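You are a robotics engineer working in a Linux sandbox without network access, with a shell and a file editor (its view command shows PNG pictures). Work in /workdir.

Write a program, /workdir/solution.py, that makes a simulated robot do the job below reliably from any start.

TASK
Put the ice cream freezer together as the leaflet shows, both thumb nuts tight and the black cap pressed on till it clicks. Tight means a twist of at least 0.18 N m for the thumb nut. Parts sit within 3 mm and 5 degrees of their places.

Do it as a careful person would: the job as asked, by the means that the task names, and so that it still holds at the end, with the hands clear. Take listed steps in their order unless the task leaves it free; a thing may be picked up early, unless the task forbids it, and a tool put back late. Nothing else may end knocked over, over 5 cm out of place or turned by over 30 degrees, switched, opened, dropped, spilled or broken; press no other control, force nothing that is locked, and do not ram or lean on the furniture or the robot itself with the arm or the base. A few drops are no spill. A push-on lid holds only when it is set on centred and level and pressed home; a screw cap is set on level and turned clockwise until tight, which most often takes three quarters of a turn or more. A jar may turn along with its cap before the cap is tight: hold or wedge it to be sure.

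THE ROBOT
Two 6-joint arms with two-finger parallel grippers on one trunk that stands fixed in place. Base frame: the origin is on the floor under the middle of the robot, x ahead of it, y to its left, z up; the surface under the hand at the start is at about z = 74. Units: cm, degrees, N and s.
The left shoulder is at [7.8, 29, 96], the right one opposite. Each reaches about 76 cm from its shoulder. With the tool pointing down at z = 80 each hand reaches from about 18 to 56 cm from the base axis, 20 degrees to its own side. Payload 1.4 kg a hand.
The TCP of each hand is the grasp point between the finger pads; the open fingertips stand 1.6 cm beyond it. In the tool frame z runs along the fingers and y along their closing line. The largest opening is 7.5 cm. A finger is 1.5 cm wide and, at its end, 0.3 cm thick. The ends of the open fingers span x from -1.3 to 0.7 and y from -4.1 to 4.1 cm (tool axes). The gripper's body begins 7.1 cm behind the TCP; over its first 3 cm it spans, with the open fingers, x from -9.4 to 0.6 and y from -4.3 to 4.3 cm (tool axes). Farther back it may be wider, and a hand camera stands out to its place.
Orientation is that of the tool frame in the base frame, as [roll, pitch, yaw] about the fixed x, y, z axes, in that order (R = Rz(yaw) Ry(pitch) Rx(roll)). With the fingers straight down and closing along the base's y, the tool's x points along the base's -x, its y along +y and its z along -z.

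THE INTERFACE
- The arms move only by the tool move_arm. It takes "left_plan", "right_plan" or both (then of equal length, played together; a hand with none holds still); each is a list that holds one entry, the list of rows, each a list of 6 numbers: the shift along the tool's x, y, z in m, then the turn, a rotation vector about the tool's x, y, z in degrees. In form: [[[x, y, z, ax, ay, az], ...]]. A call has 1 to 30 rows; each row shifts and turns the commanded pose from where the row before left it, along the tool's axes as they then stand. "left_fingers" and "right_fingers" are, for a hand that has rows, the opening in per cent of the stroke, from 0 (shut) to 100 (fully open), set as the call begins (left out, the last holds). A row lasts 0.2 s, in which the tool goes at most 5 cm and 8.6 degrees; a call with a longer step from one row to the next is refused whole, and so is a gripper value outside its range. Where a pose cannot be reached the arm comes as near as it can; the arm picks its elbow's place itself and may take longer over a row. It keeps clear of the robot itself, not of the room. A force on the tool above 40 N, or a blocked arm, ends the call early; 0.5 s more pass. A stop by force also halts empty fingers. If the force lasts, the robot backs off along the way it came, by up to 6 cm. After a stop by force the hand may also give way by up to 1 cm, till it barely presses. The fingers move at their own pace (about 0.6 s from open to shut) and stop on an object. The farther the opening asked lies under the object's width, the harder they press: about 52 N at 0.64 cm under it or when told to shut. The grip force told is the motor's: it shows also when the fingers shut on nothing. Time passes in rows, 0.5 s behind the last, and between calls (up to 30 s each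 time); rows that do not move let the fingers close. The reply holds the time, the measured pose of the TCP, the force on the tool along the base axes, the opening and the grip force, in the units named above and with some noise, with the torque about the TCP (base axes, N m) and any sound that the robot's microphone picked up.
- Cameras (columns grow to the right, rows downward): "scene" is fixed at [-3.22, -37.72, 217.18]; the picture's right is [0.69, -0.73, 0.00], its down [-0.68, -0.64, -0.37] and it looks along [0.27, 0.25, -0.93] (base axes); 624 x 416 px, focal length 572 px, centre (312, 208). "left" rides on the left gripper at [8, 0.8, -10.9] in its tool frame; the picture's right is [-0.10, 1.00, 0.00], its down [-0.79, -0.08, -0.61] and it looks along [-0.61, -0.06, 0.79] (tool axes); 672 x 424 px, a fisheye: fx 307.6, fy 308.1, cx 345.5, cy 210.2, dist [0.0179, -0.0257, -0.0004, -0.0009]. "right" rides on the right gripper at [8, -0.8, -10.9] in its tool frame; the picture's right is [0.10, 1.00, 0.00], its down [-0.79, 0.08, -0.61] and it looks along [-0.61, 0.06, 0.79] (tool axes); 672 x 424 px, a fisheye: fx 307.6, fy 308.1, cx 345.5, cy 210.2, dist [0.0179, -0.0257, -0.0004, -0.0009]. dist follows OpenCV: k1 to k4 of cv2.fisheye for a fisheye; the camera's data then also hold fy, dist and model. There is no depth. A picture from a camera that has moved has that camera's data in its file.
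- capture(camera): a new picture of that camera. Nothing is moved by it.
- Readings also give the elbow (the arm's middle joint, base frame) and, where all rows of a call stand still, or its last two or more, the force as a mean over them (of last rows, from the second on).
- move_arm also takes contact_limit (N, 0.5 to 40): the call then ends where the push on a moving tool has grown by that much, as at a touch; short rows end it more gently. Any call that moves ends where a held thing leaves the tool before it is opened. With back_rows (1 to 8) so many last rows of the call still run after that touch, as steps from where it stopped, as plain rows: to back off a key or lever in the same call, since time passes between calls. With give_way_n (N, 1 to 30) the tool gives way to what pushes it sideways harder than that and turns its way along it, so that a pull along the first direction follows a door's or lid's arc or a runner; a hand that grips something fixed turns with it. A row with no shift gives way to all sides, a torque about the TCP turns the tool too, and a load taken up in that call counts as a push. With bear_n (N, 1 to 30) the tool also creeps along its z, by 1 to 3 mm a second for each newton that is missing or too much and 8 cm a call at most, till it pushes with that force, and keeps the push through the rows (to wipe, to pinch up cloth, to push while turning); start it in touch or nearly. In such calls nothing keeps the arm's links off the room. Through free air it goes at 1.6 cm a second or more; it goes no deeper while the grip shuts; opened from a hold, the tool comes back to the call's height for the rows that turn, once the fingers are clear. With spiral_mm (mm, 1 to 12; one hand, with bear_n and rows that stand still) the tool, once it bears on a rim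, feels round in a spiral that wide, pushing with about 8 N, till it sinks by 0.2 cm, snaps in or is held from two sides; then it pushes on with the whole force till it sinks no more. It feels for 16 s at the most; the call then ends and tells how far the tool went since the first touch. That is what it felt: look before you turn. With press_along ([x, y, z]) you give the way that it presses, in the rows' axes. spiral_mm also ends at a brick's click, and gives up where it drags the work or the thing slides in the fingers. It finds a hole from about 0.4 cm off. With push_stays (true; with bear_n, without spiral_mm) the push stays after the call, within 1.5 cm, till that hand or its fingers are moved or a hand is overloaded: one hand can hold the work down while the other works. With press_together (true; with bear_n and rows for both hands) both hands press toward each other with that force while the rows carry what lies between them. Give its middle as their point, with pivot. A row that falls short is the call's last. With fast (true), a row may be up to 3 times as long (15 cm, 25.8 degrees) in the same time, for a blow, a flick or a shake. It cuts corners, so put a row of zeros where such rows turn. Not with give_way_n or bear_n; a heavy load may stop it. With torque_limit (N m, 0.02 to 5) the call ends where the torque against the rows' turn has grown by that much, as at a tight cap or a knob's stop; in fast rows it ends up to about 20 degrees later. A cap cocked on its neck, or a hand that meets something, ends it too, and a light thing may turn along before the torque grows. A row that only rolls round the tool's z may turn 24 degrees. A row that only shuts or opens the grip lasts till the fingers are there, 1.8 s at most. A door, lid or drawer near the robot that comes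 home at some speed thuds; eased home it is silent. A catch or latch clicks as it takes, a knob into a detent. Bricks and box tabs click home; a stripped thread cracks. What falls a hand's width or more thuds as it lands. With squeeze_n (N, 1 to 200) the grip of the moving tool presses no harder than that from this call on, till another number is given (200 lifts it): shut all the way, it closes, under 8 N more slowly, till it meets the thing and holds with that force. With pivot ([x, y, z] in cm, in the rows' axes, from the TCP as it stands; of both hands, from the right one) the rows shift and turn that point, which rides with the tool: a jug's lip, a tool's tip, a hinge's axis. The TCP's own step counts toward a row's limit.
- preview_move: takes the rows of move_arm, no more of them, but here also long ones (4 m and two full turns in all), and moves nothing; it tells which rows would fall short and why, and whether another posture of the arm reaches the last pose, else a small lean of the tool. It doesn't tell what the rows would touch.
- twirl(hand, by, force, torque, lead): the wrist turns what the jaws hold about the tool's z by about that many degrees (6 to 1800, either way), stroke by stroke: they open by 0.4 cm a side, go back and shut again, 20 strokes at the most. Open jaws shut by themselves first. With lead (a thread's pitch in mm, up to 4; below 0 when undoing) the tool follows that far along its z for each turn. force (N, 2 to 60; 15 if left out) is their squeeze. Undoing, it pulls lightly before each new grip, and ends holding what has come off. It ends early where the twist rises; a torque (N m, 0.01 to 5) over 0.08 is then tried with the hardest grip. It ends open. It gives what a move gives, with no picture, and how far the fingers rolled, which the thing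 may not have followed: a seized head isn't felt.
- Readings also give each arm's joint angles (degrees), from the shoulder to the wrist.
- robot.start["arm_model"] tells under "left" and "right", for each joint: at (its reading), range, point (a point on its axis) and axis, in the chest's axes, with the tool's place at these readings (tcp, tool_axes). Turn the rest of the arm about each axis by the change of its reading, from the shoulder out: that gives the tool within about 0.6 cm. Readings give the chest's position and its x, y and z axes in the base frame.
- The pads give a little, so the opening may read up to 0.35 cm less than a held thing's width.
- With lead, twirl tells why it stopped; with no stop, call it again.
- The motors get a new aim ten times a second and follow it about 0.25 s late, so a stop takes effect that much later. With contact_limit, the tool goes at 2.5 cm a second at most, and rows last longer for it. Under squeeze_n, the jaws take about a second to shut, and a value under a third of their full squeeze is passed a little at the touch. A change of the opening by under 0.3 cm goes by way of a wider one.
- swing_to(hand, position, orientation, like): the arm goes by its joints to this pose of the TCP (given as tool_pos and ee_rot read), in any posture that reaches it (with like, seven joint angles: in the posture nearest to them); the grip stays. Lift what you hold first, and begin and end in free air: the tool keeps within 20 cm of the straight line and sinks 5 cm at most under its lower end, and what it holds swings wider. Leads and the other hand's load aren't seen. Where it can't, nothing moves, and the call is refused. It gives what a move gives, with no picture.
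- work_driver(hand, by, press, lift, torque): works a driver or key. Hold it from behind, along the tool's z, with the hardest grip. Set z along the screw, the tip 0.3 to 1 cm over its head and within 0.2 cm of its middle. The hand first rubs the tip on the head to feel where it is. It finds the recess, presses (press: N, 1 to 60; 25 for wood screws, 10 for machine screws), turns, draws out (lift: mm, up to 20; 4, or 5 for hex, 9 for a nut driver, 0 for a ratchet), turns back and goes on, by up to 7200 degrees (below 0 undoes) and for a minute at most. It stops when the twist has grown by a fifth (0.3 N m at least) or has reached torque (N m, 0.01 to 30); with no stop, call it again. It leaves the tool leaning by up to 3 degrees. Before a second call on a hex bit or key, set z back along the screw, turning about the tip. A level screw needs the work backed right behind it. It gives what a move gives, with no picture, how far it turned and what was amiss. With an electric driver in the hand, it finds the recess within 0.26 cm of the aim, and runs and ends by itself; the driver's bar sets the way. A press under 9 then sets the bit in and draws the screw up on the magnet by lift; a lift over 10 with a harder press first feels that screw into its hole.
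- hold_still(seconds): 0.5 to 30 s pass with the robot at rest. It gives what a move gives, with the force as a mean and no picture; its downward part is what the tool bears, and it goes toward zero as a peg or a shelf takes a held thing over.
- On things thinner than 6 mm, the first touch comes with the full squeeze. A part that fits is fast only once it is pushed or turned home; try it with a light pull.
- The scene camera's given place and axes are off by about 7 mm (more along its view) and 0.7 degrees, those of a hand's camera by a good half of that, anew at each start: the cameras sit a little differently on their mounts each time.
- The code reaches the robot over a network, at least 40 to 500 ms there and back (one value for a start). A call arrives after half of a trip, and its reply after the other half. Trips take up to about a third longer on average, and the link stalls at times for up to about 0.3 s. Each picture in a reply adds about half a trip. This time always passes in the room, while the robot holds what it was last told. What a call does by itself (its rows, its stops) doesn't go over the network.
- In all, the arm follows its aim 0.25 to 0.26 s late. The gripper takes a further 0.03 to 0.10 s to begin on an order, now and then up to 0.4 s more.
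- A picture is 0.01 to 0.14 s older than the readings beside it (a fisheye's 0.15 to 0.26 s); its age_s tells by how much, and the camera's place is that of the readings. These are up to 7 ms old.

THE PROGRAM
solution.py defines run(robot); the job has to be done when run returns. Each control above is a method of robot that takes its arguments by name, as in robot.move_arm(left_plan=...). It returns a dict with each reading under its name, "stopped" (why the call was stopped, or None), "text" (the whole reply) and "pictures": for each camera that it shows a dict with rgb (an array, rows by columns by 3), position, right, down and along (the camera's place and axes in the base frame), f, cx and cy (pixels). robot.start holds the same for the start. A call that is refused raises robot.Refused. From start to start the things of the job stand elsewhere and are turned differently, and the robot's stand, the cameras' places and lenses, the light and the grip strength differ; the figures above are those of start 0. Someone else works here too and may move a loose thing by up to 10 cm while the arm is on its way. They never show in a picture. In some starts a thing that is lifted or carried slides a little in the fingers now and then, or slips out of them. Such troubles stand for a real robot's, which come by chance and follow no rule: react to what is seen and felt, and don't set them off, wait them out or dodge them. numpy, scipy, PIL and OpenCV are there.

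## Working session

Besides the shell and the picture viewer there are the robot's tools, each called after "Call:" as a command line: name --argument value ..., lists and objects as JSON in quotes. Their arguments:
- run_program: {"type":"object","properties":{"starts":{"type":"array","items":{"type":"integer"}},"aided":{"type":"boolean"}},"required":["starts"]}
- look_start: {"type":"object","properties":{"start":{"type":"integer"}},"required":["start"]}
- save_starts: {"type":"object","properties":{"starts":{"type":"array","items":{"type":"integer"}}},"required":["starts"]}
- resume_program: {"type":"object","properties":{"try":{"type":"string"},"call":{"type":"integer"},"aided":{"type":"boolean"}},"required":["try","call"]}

Start 0 reads:
time: 0.0
left_tool_pos: [29.97, 14.48, 100.62]
left_ee_rot: [-179.7, -0.1, 179.7]
left_contact_force: [-1.4, 0.6, -0.2]
left_ft_torque: [-0.02, 0.03, 0.02]
left_gripper_width: 7.5
left_gripper_force: 0.1
left_joint angles: [28.6, 11.5, 0.0, 85.9, 82.6, 89.7, 28.2]
left_elbow: [12.4, 26.5, 121.91]
right_tool_pos: [26.1, -46.16, 100.18]
right_ee_rot: [-179.2, -0.1, 179.8]
right_contact_force: [1.5, 0.2, 0.3]
right_ft_torque: [-0.03, -0.01, -0.01]
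right_gripper_width: 7.5
right_gripper_force: 0.0
right_joint angles: [-33.0, 4.4, 0.0, 95.0, 80.2, 90.8, -32.9]
right_elbow: [9.39, -32.2, 122.29]
chest position: [0.0, -0.01, 95.99]
chest axes: [[1.0, 0.0, 0.0], [0.0, 1.0, 0.0], [0.0, 0.0, 1.0]]
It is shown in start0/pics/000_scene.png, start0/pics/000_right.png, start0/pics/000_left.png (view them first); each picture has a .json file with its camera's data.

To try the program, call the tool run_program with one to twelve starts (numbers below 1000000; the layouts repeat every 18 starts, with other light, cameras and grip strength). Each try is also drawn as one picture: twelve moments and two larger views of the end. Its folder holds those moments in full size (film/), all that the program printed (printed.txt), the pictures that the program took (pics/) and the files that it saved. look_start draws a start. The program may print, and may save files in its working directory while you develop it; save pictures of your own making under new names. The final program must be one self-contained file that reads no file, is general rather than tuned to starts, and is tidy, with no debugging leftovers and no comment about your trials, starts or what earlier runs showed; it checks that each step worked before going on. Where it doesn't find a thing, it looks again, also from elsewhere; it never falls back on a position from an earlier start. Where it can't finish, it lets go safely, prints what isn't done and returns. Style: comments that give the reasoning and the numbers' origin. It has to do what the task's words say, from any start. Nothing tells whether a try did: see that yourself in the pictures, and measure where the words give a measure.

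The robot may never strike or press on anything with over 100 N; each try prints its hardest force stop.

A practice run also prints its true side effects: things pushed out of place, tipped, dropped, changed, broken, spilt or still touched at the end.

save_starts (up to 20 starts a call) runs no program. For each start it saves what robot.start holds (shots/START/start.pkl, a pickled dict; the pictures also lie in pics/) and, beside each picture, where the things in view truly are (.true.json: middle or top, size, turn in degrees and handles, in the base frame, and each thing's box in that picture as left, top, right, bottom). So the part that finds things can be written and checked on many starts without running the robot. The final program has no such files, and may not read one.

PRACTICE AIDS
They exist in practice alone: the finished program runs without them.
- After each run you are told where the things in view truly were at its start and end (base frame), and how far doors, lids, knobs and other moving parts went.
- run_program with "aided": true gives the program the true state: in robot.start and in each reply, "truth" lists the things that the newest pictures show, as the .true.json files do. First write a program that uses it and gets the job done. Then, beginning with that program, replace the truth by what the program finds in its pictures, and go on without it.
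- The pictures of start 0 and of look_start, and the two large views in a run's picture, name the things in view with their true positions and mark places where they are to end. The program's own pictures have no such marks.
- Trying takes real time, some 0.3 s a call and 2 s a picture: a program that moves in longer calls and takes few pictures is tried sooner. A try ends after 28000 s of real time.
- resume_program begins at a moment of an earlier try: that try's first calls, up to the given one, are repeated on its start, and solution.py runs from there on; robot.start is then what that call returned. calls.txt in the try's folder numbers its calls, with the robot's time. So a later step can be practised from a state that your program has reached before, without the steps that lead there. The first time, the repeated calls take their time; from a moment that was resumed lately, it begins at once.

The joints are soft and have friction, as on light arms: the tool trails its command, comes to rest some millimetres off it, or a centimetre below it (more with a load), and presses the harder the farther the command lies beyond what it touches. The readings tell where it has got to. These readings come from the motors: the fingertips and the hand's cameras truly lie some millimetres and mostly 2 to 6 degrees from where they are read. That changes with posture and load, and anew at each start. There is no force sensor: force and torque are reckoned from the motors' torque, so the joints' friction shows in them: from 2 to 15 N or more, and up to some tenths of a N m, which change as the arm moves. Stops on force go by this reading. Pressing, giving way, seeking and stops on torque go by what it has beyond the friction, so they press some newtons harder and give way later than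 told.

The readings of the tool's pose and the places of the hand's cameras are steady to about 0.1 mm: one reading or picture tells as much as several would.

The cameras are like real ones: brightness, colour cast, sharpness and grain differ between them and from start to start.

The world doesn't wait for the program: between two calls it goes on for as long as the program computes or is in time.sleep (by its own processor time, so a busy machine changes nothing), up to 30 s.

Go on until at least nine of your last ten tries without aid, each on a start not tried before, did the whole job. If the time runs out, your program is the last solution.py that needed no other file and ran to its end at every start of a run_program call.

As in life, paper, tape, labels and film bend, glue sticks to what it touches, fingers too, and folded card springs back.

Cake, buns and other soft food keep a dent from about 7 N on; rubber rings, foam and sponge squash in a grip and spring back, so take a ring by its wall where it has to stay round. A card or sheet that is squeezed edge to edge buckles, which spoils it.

```bash
cd /workdir; ls -laR . | head -50; cat start0/pics/*.json; nproc; free -g; python3 -c "import cv2, scipy, numpy; print(cv2.__version__, scipy.__version__, numpy.__version__)"; python3 --version; pip list 2>/dev/null
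```

```text
.:
total 16
drwxr-xr-x  4 agent agent 4096 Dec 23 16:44 .
drwxr-xr-x 22 root  root  4096 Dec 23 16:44 ..
drwxr-xr-x  2 agent agent 4096 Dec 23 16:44 pics
drwxr-xr-x  3 agent agent 4096 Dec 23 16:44 start0

./pics:
total 8
drwxr-xr-x 2 agent agent 4096 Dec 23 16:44 .
drwxr-xr-x 4 agent agent 4096 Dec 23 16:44 ..

./start0:
total 12
drwxr-xr-x 3 agent agent 4096 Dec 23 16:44 .
drwxr-xr-x 4 agent agent 4096 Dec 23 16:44 ..
drwxr-xr-x 2 agent agent 4096 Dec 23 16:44 pics

./start0/pics:
total 1172
drwxr-xr-x 2 agent agent   4096 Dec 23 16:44 .
drwxr-xr-x 3 agent agent   4096 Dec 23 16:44 ..
-rw-r--r-- 1 agent agent    274 Jan  1  1970 000_left.json
-rw-r--r-- 1 agent agent 350126 Jan  1  1970 000_left.png
-rw-r--r-- 1 agent agent    275 Jan  1  1970 000_right.json
-rw-r--r-- 1 agent agent 426796 Jan  1  1970 000_right.png
-rw-r--r-- 1 agent agent    197 Jan  1  1970 000_scene.json
-rw-r--r-- 1 agent agent 397237 Jan  1  1970 000_scene.png
{"position": [22.0, 15.4, 111.68], "right": [0.1045, 0.9945, -0.0032], "down": [0.7879, -0.0808, 0.6105], "along": [0.6069, -0.0662, -0.7921], "f": 307.6, "cx": 345.5, "cy": 210.2, "fy": 308.1, "dist": [0.0179, -0.0257, -0.0004, -0.0009], "model": "fisheye", "age_s": 0.231}{"position": [18.17, -46.64, 111.18], "right": [-0.0935, 0.9955, -0.0132], "down": [0.7884, 0.0821, 0.6096], "along": [0.608, 0.0466, -0.7925], "f": 307.6, "cx": 345.5, "cy": 210.2, "fy": 308.1, "dist": [0.0179, -0.0257, -0.0004, -0.0009], "model": "fisheye", "age_s": 0.222}{"position": [-3.22, -37.72, 217.18], "right": [0.6864, -0.7272, 0.0], "down": [-0.6758, -0.6379, -0.3693], "along": [0.2686, 0.2535, -0.9293], "f": 571.5, "cx": 312.0, "cy": 208.0, "age_s": 0.028}2
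               total        used        free      shared  buff/cache   available
Mem:               3           0           3           0           0           3
Swap:              0           0           0
4.12.0 1.16.1 2.3.5
Python 3.13.15
```

View /workdir/start0/pics/000_scene.png

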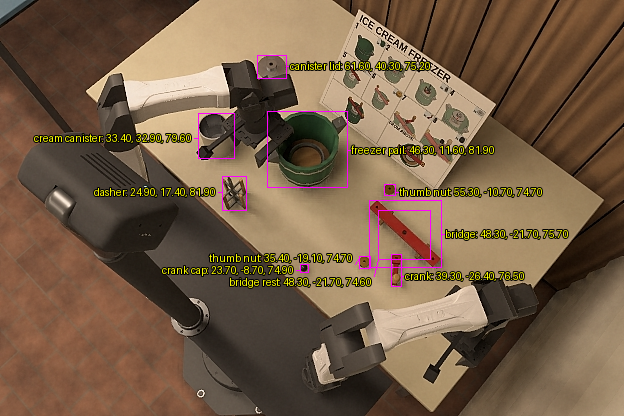

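View /workdir/start0/pics/000_right.png

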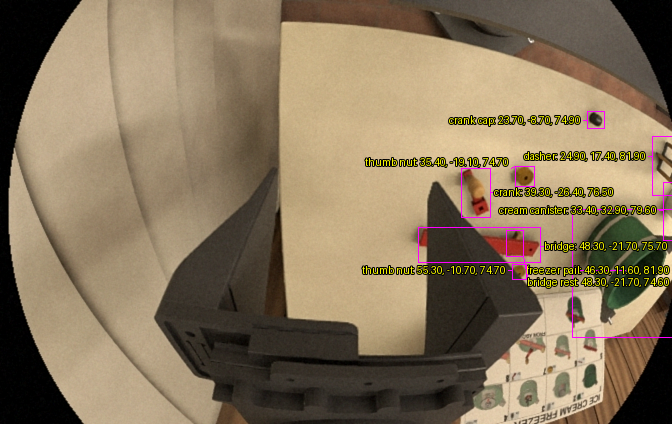

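View /workdir/start0/pics/000_left.png

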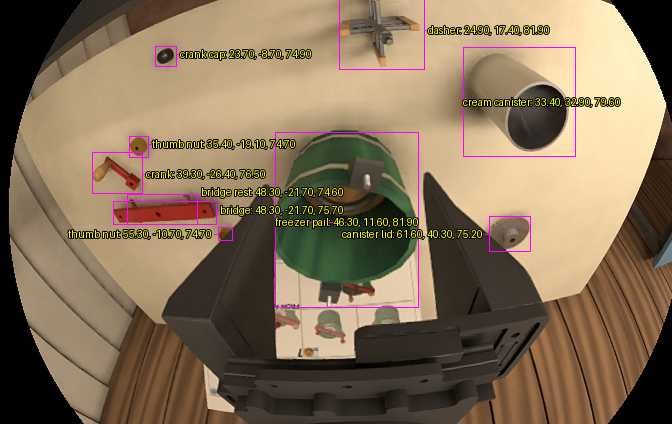

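Call:
save_starts --starts '[0,1,2,3,4,5,6,7,8,9,10,11,12,13,14,15,16,17]'

```text
shots/0: start.pkl, pics/000_scene.true.json, pics/000_right.true.json, pics/000_left.true.json
shots/1: start.pkl, pics/000_scene.true.json, pics/000_right.true.json, pics/000_left.true.json
shots/2: start.pkl, pics/000_scene.true.json, pics/000_right.true.json, pics/000_left.true.json
shots/3: start.pkl, pics/000_scene.true.json, pics/000_right.true.json, pics/000_left.true.json
shots/4: start.pkl, pics/000_scene.true.json, pics/000_right.true.json, pics/000_left.true.json
shots/5: start.pkl, pics/000_scene.true.json, pics/000_right.true.json, pics/000_left.true.json
shots/6: start.pkl, pics/000_scene.true.json, pics/000_right.true.json, pics/000_left.true.json
shots/7: start.pkl, pics/000_scene.true.json, pics/000_right.true.json, pics/000_left.true.json
shots/8: start.pkl, pics/000_scene.true.json, pics/000_right.true.json, pics/000_left.true.json
shots/9: start.pkl, pics/000_scene.true.json, pics/000_right.true.json, pics/000_left.true.json
shots/10: start.pkl, pics/000_scene.true.json, pics/000_right.true.json, pics/000_left.true.json
shots/11: start.pkl, pics/000_scene.true.json, pics/000_right.true.json, pics/000_left.true.json
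shots/12: start.pkl, pics/000_scene.true.json, pics/000_right.true.json, pics/000_left.true.json
shots/13: start.pkl, pics/000_scene.true.json, pics/000_right.true.json, pics/000_left.true.json
shots/14: start.pkl, pics/000_scene.true.json, pics/000_right.true.json, pics/000_left.true.json
start 15: the simulator could not run this start; take another
shots/16: start.pkl, pics/000_scene.true.json, pics/000_right.true.json, pics/000_left.true.json
shots/17: start.pkl, pics/000_scene.true.json, pics/000_right.true.json, pics/000_left.true.json
```

Call:
look_start --start 1

```text
time: 0.0
left_tool_pos: [33.5, 25.0, 100.6]
left_ee_rot: [-179.5, 0.0, 180.0]
left_contact_force: [0.5, 0.1, -0.7]
left_ft_torque: [0.02, -0.01, 0.02]
left_gripper_width: 7.5
left_gripper_force: 0.1
left_joint angles: [8.7, 11.3, 0.0, 86.2, 82.4, 89.5, 8.7]
left_elbow: [13.11, 28.9, 121.91]
right_tool_pos: [26.8, -4.68, 100.67]
right_ee_rot: [179.3, -0.1, -179.8]
right_contact_force: [-0.3, 0.3, 0.1]
right_ft_torque: [0.02, 0.0, 0.01]
right_gripper_width: 7.5
right_gripper_force: 0.1
right_joint angles: [44.9, 19.1, 0.0, 76.1, 84.4, 89.4, 44.6]
right_elbow: [13.51, -22.5, 120.92]
chest position: [-0.01, -0.01, 96.01]
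chest axes: [[1.0, 0.0, 0.0], [0.0, 1.0, 0.0], [0.0, 0.0, 1.0]]
pictures: runs/002_start1/pics/000_scene.png, runs/002_start1/pics/000_right.png, runs/002_start1/pics/000_left.png
```

```bash
cd /workdir; cat shots/0/pics/000_scene.true.json; echo; python3 -c "
import pickle
d=pickle.load(open('shots/0/start.pkl','rb'))
for k,v in d.items():
    if k=='pictures':
        for c,p in v.items(): print(c,{a:(b.shape if hasattr(b,'shape') else b) for a,b in p.items()})
    else: print(k,':',v)
"; ls shots/0/pics
```

```text
{"time_s": 0.0, "things": [{"name": "freezer pail", "centre": [46.3, 11.6, 81.9], "size": [22.6, 17.2, 15.9], "yaw": -19.0, "tilt": 0, "foot_top_z": [74.0, 89.9], "box": [267, 111, 347, 187]}, {"name": "cream canister", "centre": [33.4, 32.9, 79.6], "size": [8.0, 8.0, 11.2], "yaw": 140.0, "tilt": 0, "foot_top_z": [74.0, 85.2], "box": [198, 113, 234, 158]}, {"name": "dasher", "centre": [24.9, 17.4, 81.9], "size": [7.0, 7.0, 15.8], "yaw": -90.0, "tilt": 0, "foot_top_z": [74.0, 89.8], "box": [222, 176, 246, 210]}, {"name": "canister lid", "centre": [61.6, 40.3, 75.2], "size": [8.5, 8.5, 2.4], "yaw": -155.0, "tilt": 0, "foot_top_z": [74.0, 76.3], "box": [257, 55, 286, 78]}, {"name": "bridge", "centre": [48.3, -21.7, 75.7], "size": [22.6, 3.0, 0.9], "yaw": -93.0, "tilt": 0, "foot_top_z": [75.2, 76.1], "box": [369, 200, 441, 267]}, {"name": "crank", "centre": [39.3, -26.4, 76.5], "size": [8.0, 2.2, 5.0], "yaw": -144.0, "tilt": 0, "foot_top_z": [74.0, 79.0], "box": [391, 254, 401, 286]}, {"name": "thumb nut", "centre": [55.3, -10.7, 74.7], "size": [2.8, 2.8, 1.5], "yaw": -108.0, "tilt": 0, "foot_top_z": [74.0, 75.5], "box": [384, 184, 395, 195]}, {"name": "thumb nut", "centre": [35.4, -19.1, 74.7], "size": [2.8, 2.8, 1.5], "yaw": 13.0, "tilt": 0, "foot_top_z":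 [74.0, 75.5], "box": [359, 256, 370, 268]}, {"name": "crank cap", "centre": [23.7, -8.7, 74.9], "size": [1.9, 1.9, 1.8], "yaw": 112.0, "tilt": 0, "foot_top_z": [74.0, 75.8], "box": [300, 264, 308, 272]}, {"name": "bridge rest", "centre": [48.3, -21.7, 74.6], "size": [14.0, 5.0, 1.2], "yaw": -93.0, "tilt": 0, "foot_top_z": [74.0, 75.2], "box": [378, 210, 430, 259]}]}
stopped : None
text : time: 0.0
left_tool_pos: [29.97, 14.48, 100.62]
left_ee_rot: [-179.7, -0.1, 179.7]
left_contact_force: [-1.4, 0.6, -0.2]
left_ft_torque: [-0.02, 0.03, 0.02]
left_gripper_width: 7.5
left_gripper_force: 0.1
left_joint angles: [28.6, 11.5, 0.0, 85.9, 82.6, 89.7, 28.2]
left_elbow: [12.4, 26.5, 121.91]
right_tool_pos: [26.1, -46.16, 100.18]
right_ee_rot: [-179.2, -0.1, 179.8]
right_contact_force: [1.5, 0.2, 0.3]
right_ft_torque: [-0.03, -0.01, -0.01]
right_gripper_width: 7.5
right_gripper_force: 0.0
right_joint angles: [-33.0, 4.4, 0.0, 95.0, 80.2, 90.8, -32.9]
right_elbow: [9.39, -32.2, 122.29]
chest position: [0.0, -0.01, 95.99]
chest axes: [[1.0, 0.0, 0.0], [0.0, 1.0, 0.0], [0.0, 0.0, 1.0]]
time : 0.0
left_tool_pos : [29.97, 14.48, 100.62]
left_ee_rot : [-179.7, -0.1, 179.7]
left_contact_force : [-1.4, 0.6, -0.2]
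left_ft_torque : [-0.02, 0.03, 0.02]
left_gripper_width : 7.5
left_gripper_force : 0.1
left_joint angles : [28.6, 11.5, 0.0, 85.9, 82.6, 89.7, 28.2]
left_elbow : [12.4, 26.5, 121.91]
right_tool_pos : [26.1, -46.16, 100.18]
right_ee_rot : [-179.2, -0.1, 179.8]
right_contact_force : [1.5, 0.2, 0.3]
right_ft_torque : [-0.03, -0.01, -0.01]
right_gripper_width : 7.5
right_gripper_force : 0.0
right_joint angles : [-33.0, 4.4, 0.0, 95.0, 80.2, 90.8, -32.9]
right_elbow : [9.39, -32.2, 122.29]
chest position : [0.0, -0.01, 95.99]
chest axes : [[1.0, 0.0, 0.0], [0.0, 1.0, 0.0], [0.0, 0.0, 1.0]]
scene {'position': (3,), 'right': (3,), 'down': (3,), 'along': (3,), 'f': 571.5, 'cx': 312.0, 'cy': 208.0, 'age_s': 0.028, 'rgb': (416, 624, 3)}
right {'position': (3,), 'right': (3,), 'down': (3,), 'along': (3,), 'f': 307.6, 'cx': 345.5, 'cy': 210.2, 'fy': 308.1, 'dist': (4,), 'model': 'fisheye', 'age_s': 0.222, 'rgb': (424, 672, 3)}
left {'position': (3,), 'right': (3,), 'down': (3,), 'along': (3,), 'f': 307.6, 'cx': 345.5, 'cy': 210.2, 'fy': 308.1, 'dist': (4,), 'model': 'fisheye', 'age_s': 0.231, 'rgb': (424, 672, 3)}
arm_model : {'left': {'at': [28.56, 11.53, 0.0, 85.91, 82.55, 89.71, 28.23], 'range': [[-148.0, 173.0], [-88.0, 118.0], [0.0, 0.0], [2.0, 175.0], [-88.0, 88.0], [2.0, 178.0], [-118.0, 118.0]], 'point': [[6.0, 30.0, -4.09], [7.76, 29.04, 0.0], [7.76, 29.04, 0.0], [12.39, 26.52, 25.87], [34.41, 14.53, 28.64], [37.88, 12.64, 21.24], [34.4, 14.52, 17.71]], 'axis': [[0.0, 0.0, -1.0], [0.4781, 0.8783, 0.0], [0.0, 0.0, 0.0], [0.4781, 0.8783, 0.0], [0.4781, 0.8783, 0.0], [0.8783, -0.4781, 0.0], [0.0024, 0.0045, 1.0]], 'slides': [False, False, False, False, False, False, False], 'tcp': [29.97, 14.48, 4.62], 'tool_axes': [[-1.0, 0.0059, 0.0024], [0.0059, 1.0, -0.0045], [-0.0024, -0.0045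, -1.0]]}, 'right': {'at': [-33.02, 4.43, 0.0, 95.02, 80.18, 90.76, -32.86], 'range': [[-148.0, 173.0], [-88.0, 118.0], [0.0, 0.0], [2.0, 175.0], [-88.0, 88.0], [2.0, 178.0], [-118.0, 118.0]], 'point': [[6.0, -30.0, -4.09], [7.68, -31.09, 0.0], [7.68, -31.09, 0.0], [9.39, -32.2, 26.32], [30.48, -45.9, 28.22], [33.83, -48.08, 20.84], [30.51, -45.98, 17.29]], 'axis': [[0.0, 0.0, 1.0], [0.5449, 0.8385, 0.0], [0.0, 0.0, 0.0], [0.5449, 0.8385, 0.0], [0.5449, 0.8385, 0.0], [-0.8385, 0.5449, -0.0064], [-0.0018, -0.0146, -0.9999]], 'slides': [False, False, False, False, False, False, False], 'tcp': [26.09, -46.16, 4.2], 'tool_axes': [[-1.0, 0.0029, 0.0018], [0.0028, 0.9999, -0.0146], [-0.0018, -0.0146, -0.9999]]}}
000_left.json
000_left.png
000_left.true.json
000_right.json
000_right.png
000_right.true.json
000_scene.json
000_scene.png
000_scene.true.json
```

View /workdir/runs/002_start1/pics/000_scene.png

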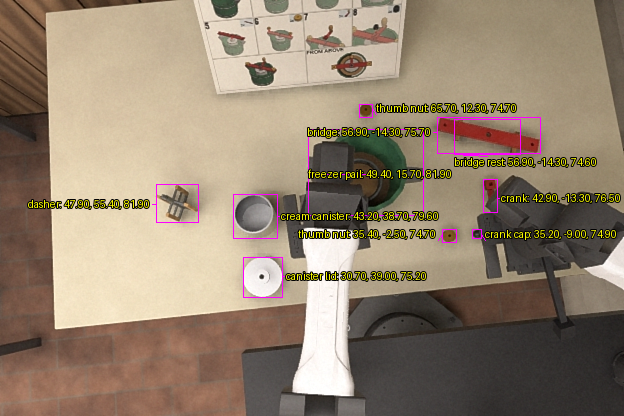

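```bash
cd /workdir; mkdir -p v; cat > sheet.py <<'E'
import pickle,numpy as np,cv2,json,os
S=[s for s in range(18) if os.path.exists(f'shots/{s}/start.pkl')]
ims=[]
for s in S:
    d=pickle.load(open(f'shots/{s}/start.pkl','rb'))
    p=d['pictures']['scene']
    im=p['rgb'][:,:,::-1].copy()
    cv2.putText(im,str(s),(5,25),0,1,(0,255,255),2)
    ims.append(im)
    print(s,p['position'],p['along'],p['f'],im.shape,d['left_tool_pos'],d['right_tool_pos'],d['chest position'], d['pictures']['left']['f'],d['pictures']['left']['cx'],d['pictures']['left']['dist'])
    T={}
    for c in ['scene','left','right']:
        for t in json.load(open(f'shots/{s}/pics/000_{c}.true.json'))['things']:
            T[(t['name'],tuple(t['centre']))]=t
    for k in sorted(T): t=T[k]; print('    ',t['name'],t['centre'],t['size'],t['yaw'],t['tilt'],t['foot_top_z'], t.get('handles',''))
while len(ims)%6: ims.append(np.zeros_like(ims[0]))
for i in range(0,len(ims),6):
    cv2.imwrite(f'v/sheet{i//6}.png',np.vstack([np.hstack(ims[i+j*2:i+j*2+2]) for j in range(3)]))
E
python3 sheet.py
```

```text
0 [ -3.22 -37.72 217.18] [ 0.2686  0.2535 -0.9293] 571.5 (416, 624, 3) [29.97, 14.48, 100.62] [26.1, -46.16, 100.18] [0.0, -0.01, 95.99] 307.6 345.5 [ 0.0179 -0.0257 -0.0004 -0.0009]
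     bridge [48.3, -21.7, 75.7] [22.6, 3.0, 0.9] -93.0 0 [75.2, 76.1] 
     bridge rest [48.3, -21.7, 74.6] [14.0, 5.0, 1.2] -93.0 0 [74.0, 75.2] 
     canister lid [61.6, 40.3, 75.2] [8.5, 8.5, 2.4] -155.0 0 [74.0, 76.3] 
     crank [39.3, -26.4, 76.5] [8.0, 2.2, 5.0] -144.0 0 [74.0, 79.0] 
     crank cap [23.7, -8.7, 74.9] [1.9, 1.9, 1.8] 112.0 0 [74.0, 75.8] 
     cream canister [33.4, 32.9, 79.6] [8.0, 8.0, 11.2] 140.0 0 [74.0, 85.2] 
     dasher [24.9, 17.4, 81.9] [7.0, 7.0, 15.8] -90.0 0 [74.0, 89.8] 
     freezer pail [46.3, 11.6, 81.9] [22.6, 17.2, 15.9] -19.0 0 [74.0, 89.9] 
     thumb nut [35.4, -19.1, 74.7] [2.8, 2.8, 1.5] 13.0 0 [74.0, 75.5] 
     thumb nut [55.3, -10.7, 74.7] [2.8, 2.8, 1.5] -108.0 0 [74.0, 75.5] 
1 [ 29.03  27.99 184.97] [ 0.1482 -0.0143 -0.9888] 503.3 (416, 624, 3) [33.5, 25.0, 100.6] [26.8, -4.68, 100.67] [-0.01, -0.01, 96.01] 307.6 345.5 [ 0.0179 -0.0257 -0.0004 -0.0009]
     bridge [56.9, -14.3, 75.7] [22.6, 3.0, 0.9] -109.0 0 [75.2, 76.1] 
     bridge rest [56.9, -14.3, 74.6] [14.0, 5.0, 1.2] -109.0 0 [74.0, 75.2] 
     canister lid [30.7, 39.0, 75.2] [8.5, 8.5, 2.4] -178.0 0 [74.0, 76.3] 
     crank [42.9, -13.3, 76.5] [8.0, 2.2, 5.0] -180.0 0 [74.0, 79.0] 
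     crank cap [35.2, -9.0, 74.9] [1.9, 1.9, 1.8] -79.0 0 [74.0, 75.8] 
     cream canister [43.2, 38.7, 79.6] [8.0, 8.0, 11.2] 37.0 0 [74.0, 85.2] 
     dasher [47.9, 55.4, 81.9] [7.0, 7.0, 15.8] 158.0 0 [74.0, 89.8] 
     freezer pail [49.4, 15.7, 81.9] [22.6, 17.2, 15.9] -102.0 0 [74.0, 89.9] 
     thumb nut [35.4, -2.5, 74.7] [2.8, 2.8, 1.5] 1.0 0 [74.0, 75.5] 
     thumb nut [65.7, 12.3, 74.7] [2.8, 2.8, 1.5] 66.0 0 [74.0, 75.5] 
2 [ 16.84  28.24 184.27] [ 0.2442 -0.1787 -0.9531] 558.9 (416, 624, 3) [29.23, 16.02, 100.62] [30.49, -13.46, 100.6] [-0.01, 0.01, 96.0] 307.6 345.5 [ 0.0179 -0.0257 -0.0004 -0.0009]
     bridge [50.8, -18.1, 75.7] [22.6, 3.0, 0.9] -92.0 0 [75.2, 76.1] 
     bridge rest [50.8, -18.1, 74.6] [14.0, 5.0, 1.2] -92.0 0 [74.0, 75.2] 
     canister lid [45.0, 51.9, 75.2] [8.5, 8.5, 2.4] -102.0 0 [74.0, 76.3] 
     crank [59.0, -6.1, 76.5] [8.0, 2.2, 5.0] 59.0 0 [74.0, 79.0] 
     crank cap [43.7, -20.4, 74.9] [1.9, 1.9, 1.8] -126.0 0 [74.0, 75.8] 
     cream canister [48.0, 35.3, 79.6] [8.0, 8.0, 11.2] -105.0 0 [74.0, 85.2] 
     dasher [34.2, 34.9, 81.9] [7.0, 7.0, 15.8] -85.0 0 [74.0, 89.8] 
     freezer pail [45.0, 15.7, 81.9] [22.6, 17.2, 15.9] 29.0 0 [74.0, 89.9] 
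     thumb nut [35.9, -1.3, 74.7] [2.8, 2.8, 1.5] -130.0 0 [74.0, 75.5] 
     thumb nut [43.0, -13.9, 74.7] [2.8, 2.8, 1.5] 65.0 0 [74.0, 75.5] 
3 [  5.48   8.75 180.42] [ 0.3709 -0.0433 -0.9277] 571.5 (416, 624, 3) [30.51, 39.33, 100.52] [29.95, -25.63, 100.58] [0.01, -0.01, 95.99] 307.6 345.5 [ 0.0179 -0.0257 -0.0004 -0.0009]
     bridge [35.6, -30.2, 75.7] [22.6, 3.0, 0.9] -111.0 0 [75.2, 76.1] 
     bridge rest [35.6, -30.2, 74.6] [14.0, 5.0, 1.2] -111.0 0 [74.0, 75.2] 
     canister lid [38.4, 35.2, 75.2] [8.5, 8.5, 2.4] -92.0 0 [74.0, 76.3] 
     crank [24.2, -8.9, 76.5] [8.0, 2.2, 5.0] -97.0 0 [74.0, 79.0] 
     crank cap [23.5, -24.9, 74.9] [1.9, 1.9, 1.8] -177.0 0 [74.0, 75.8] 
     cream canister [56.1, 28.6, 79.6] [8.0, 8.0, 11.2] -137.0 0 [74.0, 85.2] 
     dasher [23.8, 7.9, 81.9] [7.0, 7.0, 15.8] -62.0 0 [74.0, 89.8] 
     freezer pail [43.9, 1.1, 81.9] [22.6, 17.2, 15.9] -94.0 0 [74.0, 89.9] 
     thumb nut [30.9, -7.7, 74.7] [2.8, 2.8, 1.5] 133.0 0 [74.0, 75.5] 
     thumb nut [54.6, -28.7, 74.7] [2.8, 2.8, 1.5] -109.0 0 [74.0, 75.5] 
4 [ 19.4   18.21 187.01] [ 0.2019 -0.0189 -0.9792] 492.2 (416, 624, 3) [31.48, 24.05, 100.64] [26.97, -4.78, 100.58] [0.0, -0.02, 96.0] 307.6 345.5 [ 0.0179 -0.0257 -0.0004 -0.0009]
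     bridge [49.1, -19.7, 75.7] [22.6, 3.0, 0.9] -71.0 0 [75.2, 76.1] 
     bridge rest [49.1, -19.7, 74.6] [14.0, 5.0, 1.2] -71.0 0 [74.0, 75.2] 
     canister lid [54.0, 43.6, 75.2] [8.5, 8.5, 2.4] -137.0 0 [74.0, 76.3] 
     crank [62.0, -4.2, 76.5] [8.0, 2.2, 5.0] 85.0 0 [74.0, 79.0] 
     crank cap [51.3, -5.5, 74.9] [1.9, 1.9, 1.8] -44.0 0 [74.0, 75.8] 
     cream canister [62.2, 25.8, 79.6] [8.0, 8.0, 11.2] 9.0 0 [74.0, 85.2] 
     dasher [37.3, 48.8, 81.9] [7.0, 7.0, 15.8] -97.0 0 [74.0, 89.8] 
     freezer pail [45.2, 12.6, 81.9] [22.6, 17.2, 15.9] -96.0 0 [74.0, 89.9] 
     thumb nut [31.7, 12.3, 74.7] [2.8, 2.8, 1.5] 76.0 0 [74.0, 75.5] 
     thumb nut [63.9, 6.7, 74.7] [2.8, 2.8, 1.5] -72.0 0 [74.0, 75.5] 
5 [-2.0000e-02  3.0520e+01  2.1277e+02] [ 0.3196 -0.091  -0.9432] 571.5 (416, 624, 3) [27.42, 28.51, 100.54] [27.19, -1.24, 100.59] [0.0, -0.01, 96.0] 307.6 345.5 [ 0.0179 -0.0257 -0.0004 -0.0009]
     bridge [56.1, -7.3, 75.7] [22.6, 3.0, 0.9] -66.0 0 [75.2, 76.1] 
     bridge rest [56.1, -7.3, 74.6] [14.0, 5.0, 1.2] -66.0 0 [74.0, 75.2] 
     canister lid [60.4, 50.5, 75.2] [8.5, 8.5, 2.4] -71.0 0 [74.0, 76.3] 
     crank [35.7, -19.4, 76.5] [8.0, 2.2, 5.0] -166.0 0 [74.0, 79.0] 
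     crank cap [50.8, 11.3, 74.9] [1.9, 1.9, 1.8] -147.0 0 [74.0, 75.8] 
     cream canister [31.2, 49.9, 79.6] [8.0, 8.0, 11.2] -49.0 0 [74.0, 85.2] 
     dasher [59.1, 29.8, 81.9] [7.0, 7.0, 15.8] -83.0 0 [74.0, 89.8] 
     freezer pail [36.7, 27.0, 81.9] [22.6, 17.2, 15.9] -168.0 0 [74.0, 89.9] 
     thumb nut [34.6, 6.9, 74.7] [2.8, 2.8, 1.5] 133.0 0 [74.0, 75.5] 
     thumb nut [35.4, 1.6, 74.7] [2.8, 2.8, 1.5] -174.0 0 [74.0, 75.5] 
6 [ 14.51  25.96 179.29] [ 0.2131 -0.2008 -0.9562] 435.5 (416, 624, 3) [34.3, 25.75, 100.49] [26.07, -8.43, 100.51] [0.02, -0.01, 96.0] 307.6 345.5 [ 0.0179 -0.0257 -0.0004 -0.0009]
     bridge [54.7, -17.1, 75.7] [22.6, 3.0, 0.9] -91.0 0 [75.2, 76.1] 
     bridge rest [54.7, -17.1, 74.6] [14.0, 5.0, 1.2] -91.0 0 [74.0, 75.2] 
     canister lid [29.3, 43.4, 75.2] [8.5, 8.5, 2.4] 89.0 0 [74.0, 76.3] 
     crank [33.3, 0.8, 76.5] [8.0, 2.2, 5.0] -3.0 0 [74.0, 79.0] 
     crank cap [27.3, 13.6, 74.9] [1.9, 1.9, 1.8] 55.0 0 [74.0, 75.8] 
     cream canister [45.6, 38.3, 79.6] [8.0, 8.0, 11.2] -39.0 0 [74.0, 85.2] 
     dasher [57.1, 16.8, 81.9] [7.0, 7.0, 15.8] 116.0 0 [74.0, 89.8] 
     freezer pail [40.7, 18.0, 81.9] [22.6, 17.2, 15.9] -86.0 0 [74.0, 89.9] 
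     thumb nut [24.8, -25.8, 74.7] [2.8, 2.8, 1.5] -34.0 0 [74.0, 75.5] 
     thumb nut [36.8, -7.8, 74.7] [2.8, 2.8, 1.5] 104.0 0 [74.0, 75.5] 
7 [ -5.59 -65.57 124.4 ] [ 0.6546  0.6306 -0.4169] 571.5 (416, 624, 3) [30.69, 13.22, 100.65] [28.46, -16.89, 100.54] [0.0, -0.01, 96.0] 307.6 345.5 [ 0.0179 -0.0257 -0.0004 -0.0009]
     bridge [62.6, -23.2, 75.7] [22.6, 3.0, 0.9] -90.0 0 [75.2, 76.1] 
     bridge rest [62.6, -23.2, 74.6] [14.0, 5.0, 1.2] -90.0 0 [74.0, 75.2] 
     canister lid [48.8, 40.5, 75.2] [8.5, 8.5, 2.4] 118.0 0 [74.0, 76.3] 
     crank [38.1, -21.8, 76.5] [8.0, 2.2, 5.0] -51.0 0 [74.0, 79.0] 
     crank cap [51.7, -17.2, 74.9] [1.9, 1.9, 1.8] 0.0 0 [74.0, 75.8] 
     cream canister [63.6, 7.0, 79.6] [8.0, 8.0, 11.2] 114.0 0 [74.0, 85.2] 
     dasher [48.7, 24.8, 81.9] [7.0, 7.0, 15.8] -115.0 0 [74.0, 89.8] 
     freezer pail [44.2, 2.5, 81.9] [22.6, 17.2, 15.9] 3.0 0 [74.0, 89.9] 
     thumb nut [53.9, -39.8, 74.7] [2.8, 2.8, 1.5] -168.0 0 [74.0, 75.5] 
     thumb nut [54.9, -11.3, 74.7] [2.8, 2.8, 1.5] -150.0 0 [74.0, 75.5] 
8 [ 22.62 -21.52 186.82] [ 0.215   0.3346 -0.9175] 519.1 (416, 624, 3) [31.22, 24.29, 100.6] [29.1, -41.46, 99.88] [0.02, 0.01, 95.99] 307.6 345.5 [ 0.0179 -0.0257 -0.0004 -0.0009]
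     bridge [55.8, -14.5, 75.7] [22.6, 3.0, 0.9] -80.0 0 [75.2, 76.1] 
     canister lid [32.2, 52.2, 75.2] [8.5, 8.5, 2.4] 20.0 0 [74.0, 76.3] 
     crank [30.1, 12.4, 76.5] [8.0, 2.2, 5.0] -65.0 0 [74.0, 79.0] 
     crank cap [37.3, -1.5, 74.9] [1.9, 1.9, 1.8] 176.0 0 [74.0, 75.8] 
     cream canister [54.3, 52.6, 79.6] [8.0, 8.0, 11.2] 144.0 0 [74.0, 85.2] 
     dasher [31.6, 33.9, 81.9] [7.0, 7.0, 15.8] 99.0 0 [74.0, 89.8] 
     freezer pail [53.6, 18.9, 81.9] [22.6, 17.2, 15.9] 135.0 0 [74.0, 89.9] 
     thumb nut [35.9, 2.9, 74.7] [2.8, 2.8, 1.5] -105.0 0 [74.0, 75.5] 
     thumb nut [46.5, 0.4, 74.7] [2.8, 2.8, 1.5] 112.0 0 [74.0, 75.5] 
9 [ 22.25   7.74 189.33] [ 0.182   0.032  -0.9828] 510.7 (416, 624, 3) [28.48, 26.77, 100.55] [39.76, -29.73, 88.42] [-0.0, -0.01, 96.01] 307.6 345.5 [ 0.0179 -0.0257 -0.0004 -0.0009]
     bridge [51.6, -12.4, 75.7] [22.6, 3.0, 0.9] -102.0 0 [75.2, 76.1] 
     bridge rest [51.6, -12.4, 74.6] [14.0, 5.0, 1.2] -102.0 0 [74.0, 75.2] 
     canister lid [57.3, 56.1, 75.2] [8.5, 8.5, 2.4] 0.0 0 [74.0, 76.3] 
     crank [36.0, -5.0, 76.5] [8.0, 2.2, 5.0] 161.0 0 [74.0, 79.0] 
     crank cap [56.0, 2.9, 74.9] [1.9, 1.9, 1.8] -41.0 0 [74.0, 75.8] 
     cream canister [62.8, 15.3, 79.6] [8.0, 8.0, 11.2] -173.0 0 [74.0, 85.2] 
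     dasher [26.4, 40.7, 81.9] [7.0, 7.0, 15.8] -100.0 0 [74.0, 89.8] 
     freezer pail [39.3, 22.2, 81.9] [22.6, 17.2, 15.9] -179.0 0 [74.0, 89.9] 
     thumb nut [34.8, 9.5, 74.7] [2.8, 2.8, 1.5] -165.0 0 [74.0, 75.5] 
     thumb nut [40.5, 4.0, 74.7] [2.8, 2.8, 1.5] 165.0 0 [74.0, 75.5] 
10 [  5.96  45.43 166.8 ] [ 0.3727 -0.3269 -0.8685] 436.9 (416, 624, 3) [23.74, 49.08, 100.47] [25.81, -9.23, 100.6] [-0.01, 0.01, 96.0] 307.6 345.5 [ 0.0179 -0.0257 -0.0004 -0.0009]
     bridge [52.5, -18.0, 75.7] [22.6, 3.0, 0.9] -91.0 0 [75.2, 76.1] 
     bridge rest [52.5, -18.0, 74.6] [14.0, 5.0, 1.2] -91.0 0 [74.0, 75.2] 
     canister lid [29.2, 41.4, 75.2] [8.5, 8.5, 2.4] 178.0 0 [74.0, 76.3] 
     crank [62.5, -5.0, 76.5] [8.0, 2.2, 5.0] 55.0 0 [74.0, 79.0] 
     crank cap [31.4, -0.1, 74.9] [1.9, 1.9, 1.8] -146.0 0 [74.0, 75.8] 
     cream canister [63.4, 44.2, 79.6] [8.0, 8.0, 11.2] 176.0 0 [74.0, 85.2] 
     dasher [50.7, 40.9, 81.9] [7.0, 7.0, 15.8] -10.0 0 [74.0, 89.8] 
     freezer pail [43.9, 15.0, 81.9] [22.6, 17.2, 15.9] -177.0 0 [74.0, 89.9] 
     thumb nut [33.9, -26.0, 74.7] [2.8, 2.8, 1.5] -35.0 0 [74.0, 75.5] 
     thumb nut [45.9, -13.4, 74.7] [2.8, 2.8, 1.5] -44.0 0 [74.0, 75.5] 
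11 [ 24.68   9.39 188.36] [ 0.1482 -0.0588 -0.9872] 428.5 (416, 624, 3) [30.76, 24.94, 100.57] [29.33, -41.61, 100.25] [0.0, -0.01, 96.01] 307.6 345.5 [ 0.0179 -0.0257 -0.0004 -0.0009]
     bridge [55.8, -8.6, 75.7] [22.6, 3.0, 0.9] -90.0 0 [75.2, 76.1] 
     canister lid [57.6, 47.5, 75.2] [8.5, 8.5, 2.4] 124.0 0 [74.0, 76.3] 
     crank [45.8, 2.6, 76.5] [8.0, 2.2, 5.0] -12.0 0 [74.0, 79.0] 
     crank cap [46.8, -5.3, 74.9] [1.9, 1.9, 1.8] -154.0 0 [74.0, 75.8] 
     cream canister [69.1, 21.7, 79.6] [8.0, 8.0, 11.2] -163.0 0 [74.0, 85.2] 
     dasher [44.4, 45.9, 81.9] [7.0, 7.0, 15.8] -25.0 0 [74.0, 89.8] 
     freezer pail [44.1, 21.6, 81.9] [22.6, 17.2, 15.9] 78.0 0 [74.0, 89.9] 
     thumb nut [36.6, -14.8, 74.7] [2.8, 2.8, 1.5] -136.0 0 [74.0, 75.5] 
     thumb nut [69.5, 11.7, 74.7] [2.8, 2.8, 1.5] -113.0 0 [74.0, 75.5] 
12 [  1.91  20.31 179.38] [ 0.3097 -0.1613 -0.9371] 445.0 (416, 624, 3) [28.3, 42.89, 100.3] [28.4, -17.56, 100.55] [0.0, 0.01, 96.0] 307.6 345.5 [ 0.0179 -0.0257 -0.0004 -0.0009]
     bridge [42.4, -25.3, 75.7] [22.6, 3.0, 0.9] -78.0 0 [75.2, 76.1] 
     bridge rest [42.4, -25.3, 74.6] [14.0, 5.0, 1.2] -78.0 0 [74.0, 75.2] 
     canister lid [42.1, 43.6, 75.2] [8.5, 8.5, 2.4] -32.0 0 [74.0, 76.3] 
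     crank [31.8, 4.7, 76.5] [8.0, 2.2, 5.0] 124.0 0 [74.0, 79.0] 
     crank cap [32.0, -26.7, 74.9] [1.9, 1.9, 1.8] -7.0 0 [74.0, 75.8] 
     cream canister [41.8, 31.2, 79.6] [8.0, 8.0, 11.2] -95.0 0 [74.0, 85.2] 
     dasher [28.0, 19.8, 81.9] [7.0, 7.0, 15.8] -132.0 0 [74.0, 89.8] 
     freezer pail [47.2, 7.8, 81.9] [22.6, 17.2, 15.9] 92.0 0 [74.0, 89.9] 
     thumb nut [26.3, -18.4, 74.7] [2.8, 2.8, 1.5] 45.0 0 [74.0, 75.5] 
     thumb nut [54.7, -7.5, 74.7] [2.8, 2.8, 1.5] -172.0 0 [74.0, 75.5] 
13 [ 30.15  12.07 187.11] [ 0.0746 -0.1725 -0.9822] 331.1 (416, 624, 3) [25.42, 47.03, 100.4] [26.92, -45.24, 100.26] [-0.0, -0.01, 96.01] 307.6 345.5 [ 0.0179 -0.0257 -0.0004 -0.0009]
     bridge [63.3, -23.0, 75.7] [22.6, 3.0, 0.9] -96.0 0 [75.2, 76.1] 
     canister lid [57.6, 30.4, 75.2] [8.5, 8.5, 2.4] 8.0 0 [74.0, 76.3] 
     crank [50.7, -18.1, 76.5] [8.0, 2.2, 5.0] 44.0 0 [74.0, 79.0] 
     crank cap [45.9, -11.9, 74.9] [1.9, 1.9, 1.8] -102.0 0 [74.0, 75.8] 
     cream canister [41.0, 42.2, 79.6] [8.0, 8.0, 11.2] 99.0 0 [74.0, 85.2] 
     dasher [43.9, 26.3, 81.9] [7.0, 7.0, 15.8] -177.0 0 [74.0, 89.8] 
     freezer pail [55.9, 6.4, 81.9] [22.6, 17.2, 15.9] 74.0 0 [74.0, 89.9] 
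     thumb nut [39.3, 9.8, 74.7] [2.8, 2.8, 1.5] -120.0 0 [74.0, 75.5] 
     thumb nut [40.7, -0.9, 74.7] [2.8, 2.8, 1.5] -131.0 0 [74.0, 75.5] 
14 [-15.41  83.24 127.18] [ 0.6193 -0.6668 -0.4145] 556.4 (416, 624, 3) [32.48, 22.63, 100.63] [27.84, -44.18, 100.28] [0.01, 0.0, 95.99] 307.6 345.5 [ 0.0179 -0.0257 -0.0004 -0.0009]
     bridge [53.8, -17.2, 75.7] [22.6, 3.0, 0.9] -108.0 0 [75.2, 76.1] 
     canister lid [54.3, 57.0, 75.2] [8.5, 8.5, 2.4] -35.0 0 [74.0, 76.3] 
     crank [72.5, -18.1, 76.5] [8.0, 2.2, 5.0] -50.0 0 [74.0, 79.0] 
     crank cap [43.6, -20.2, 74.9] [1.9, 1.9, 1.8] 80.0 0 [74.0, 75.8] 
     cream canister [50.9, 43.2, 79.6] [8.0, 8.0, 11.2] -2.0 0 [74.0, 85.2] 
     dasher [39.7, 2.2, 81.9] [7.0, 7.0, 15.8] 47.0 0 [74.0, 89.8] 
     freezer pail [53.5, 20.3, 81.9] [22.6, 17.2, 15.9] -91.0 0 [74.0, 89.9] 
     thumb nut [34.3, -16.4, 74.7] [2.8, 2.8, 1.5] -17.0 0 [74.0, 75.5] 
     thumb nut [37.6, 23.6, 74.7] [2.8, 2.8, 1.5] 22.0 0 [74.0, 75.5] 
16 [ 14.29 103.38 187.11] [ 0.1972 -0.5685 -0.7987] 571.5 (416, 624, 3) [32.64, 22.36, 100.54] [26.89, -4.37, 100.54] [-0.0, -0.01, 95.99] 307.6 345.5 [ 0.0179 -0.0257 -0.0004 -0.0009]
     bridge [47.3, -11.3, 75.7] [22.6, 3.0, 0.9] -111.0 0 [75.2, 76.1] 
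     bridge rest [47.3, -11.3, 74.6] [14.0, 5.0, 1.2] -111.0 0 [74.0, 75.2] 
     canister lid [46.8, 56.6, 75.2] [8.5, 8.5, 2.4] -91.0 0 [74.0, 76.3] 
     crank [49.9, 2.8, 76.5] [8.0, 2.2, 5.0] 180.0 0 [74.0, 79.0] 
     crank cap [38.8, -14.9, 74.9] [1.9, 1.9, 1.8] 89.0 0 [74.0, 75.8] 
     cream canister [55.6, 38.7, 79.6] [8.0, 8.0, 11.2] -4.0 0 [74.0, 85.2] 
     dasher [31.4, 38.1, 81.9] [7.0, 7.0, 15.8] 99.0 0 [74.0, 89.8] 
     freezer pail [37.9, 18.1, 81.9] [22.6, 17.2, 15.9] -98.0 0 [74.0, 89.9] 
     thumb nut [23.6, 6.0, 74.7] [2.8, 2.8, 1.5] -153.0 0 [74.0, 75.5] 
     thumb nut [55.3, 14.3, 74.7] [2.8, 2.8, 1.5] 107.0 0 [74.0, 75.5] 
17 [  8.45  27.51 183.88] [ 0.3334 -0.2008 -0.9212] 547.5 (416, 624, 3) [30.17, 14.7, 100.6] [30.71, -13.29, 100.58] [0.0, 0.0, 96.0] 307.6 345.5 [ 0.0179 -0.0257 -0.0004 -0.0009]
     bridge [56.2, -22.8, 75.7] [22.6, 3.0, 0.9] -96.0 0 [75.2, 76.1] 
     bridge rest [56.2, -22.8, 74.6] [14.0, 5.0, 1.2] -96.0 0 [74.0, 75.2] 
     canister lid [46.3, 42.8, 75.2] [8.5, 8.5, 2.4] -171.0 0 [74.0, 76.3] 
     crank [38.0, -27.6, 76.5] [8.0, 2.2, 5.0] -44.0 0 [74.0, 79.0] 
     crank cap [38.1, -18.8, 74.9] [1.9, 1.9, 1.8] 160.0 0 [74.0, 75.8] 
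     cream canister [49.8, 25.9, 79.6] [8.0, 8.0, 11.2] 105.0 0 [74.0, 85.2] 
     dasher [34.9, 21.1, 81.9] [7.0, 7.0, 15.8] 70.0 0 [74.0, 89.8] 
     freezer pail [46.5, 2.3, 81.9] [22.6, 17.2, 15.9] -91.0 0 [74.0, 89.9] 
     thumb nut [31.8, 0.9, 74.7] [2.8, 2.8, 1.5] 167.0 0 [74.0, 75.5] 
     thumb nut [31.9, 7.9, 74.7] [2.8, 2.8, 1.5] -10.0 0 [74.0, 75.5] 
```

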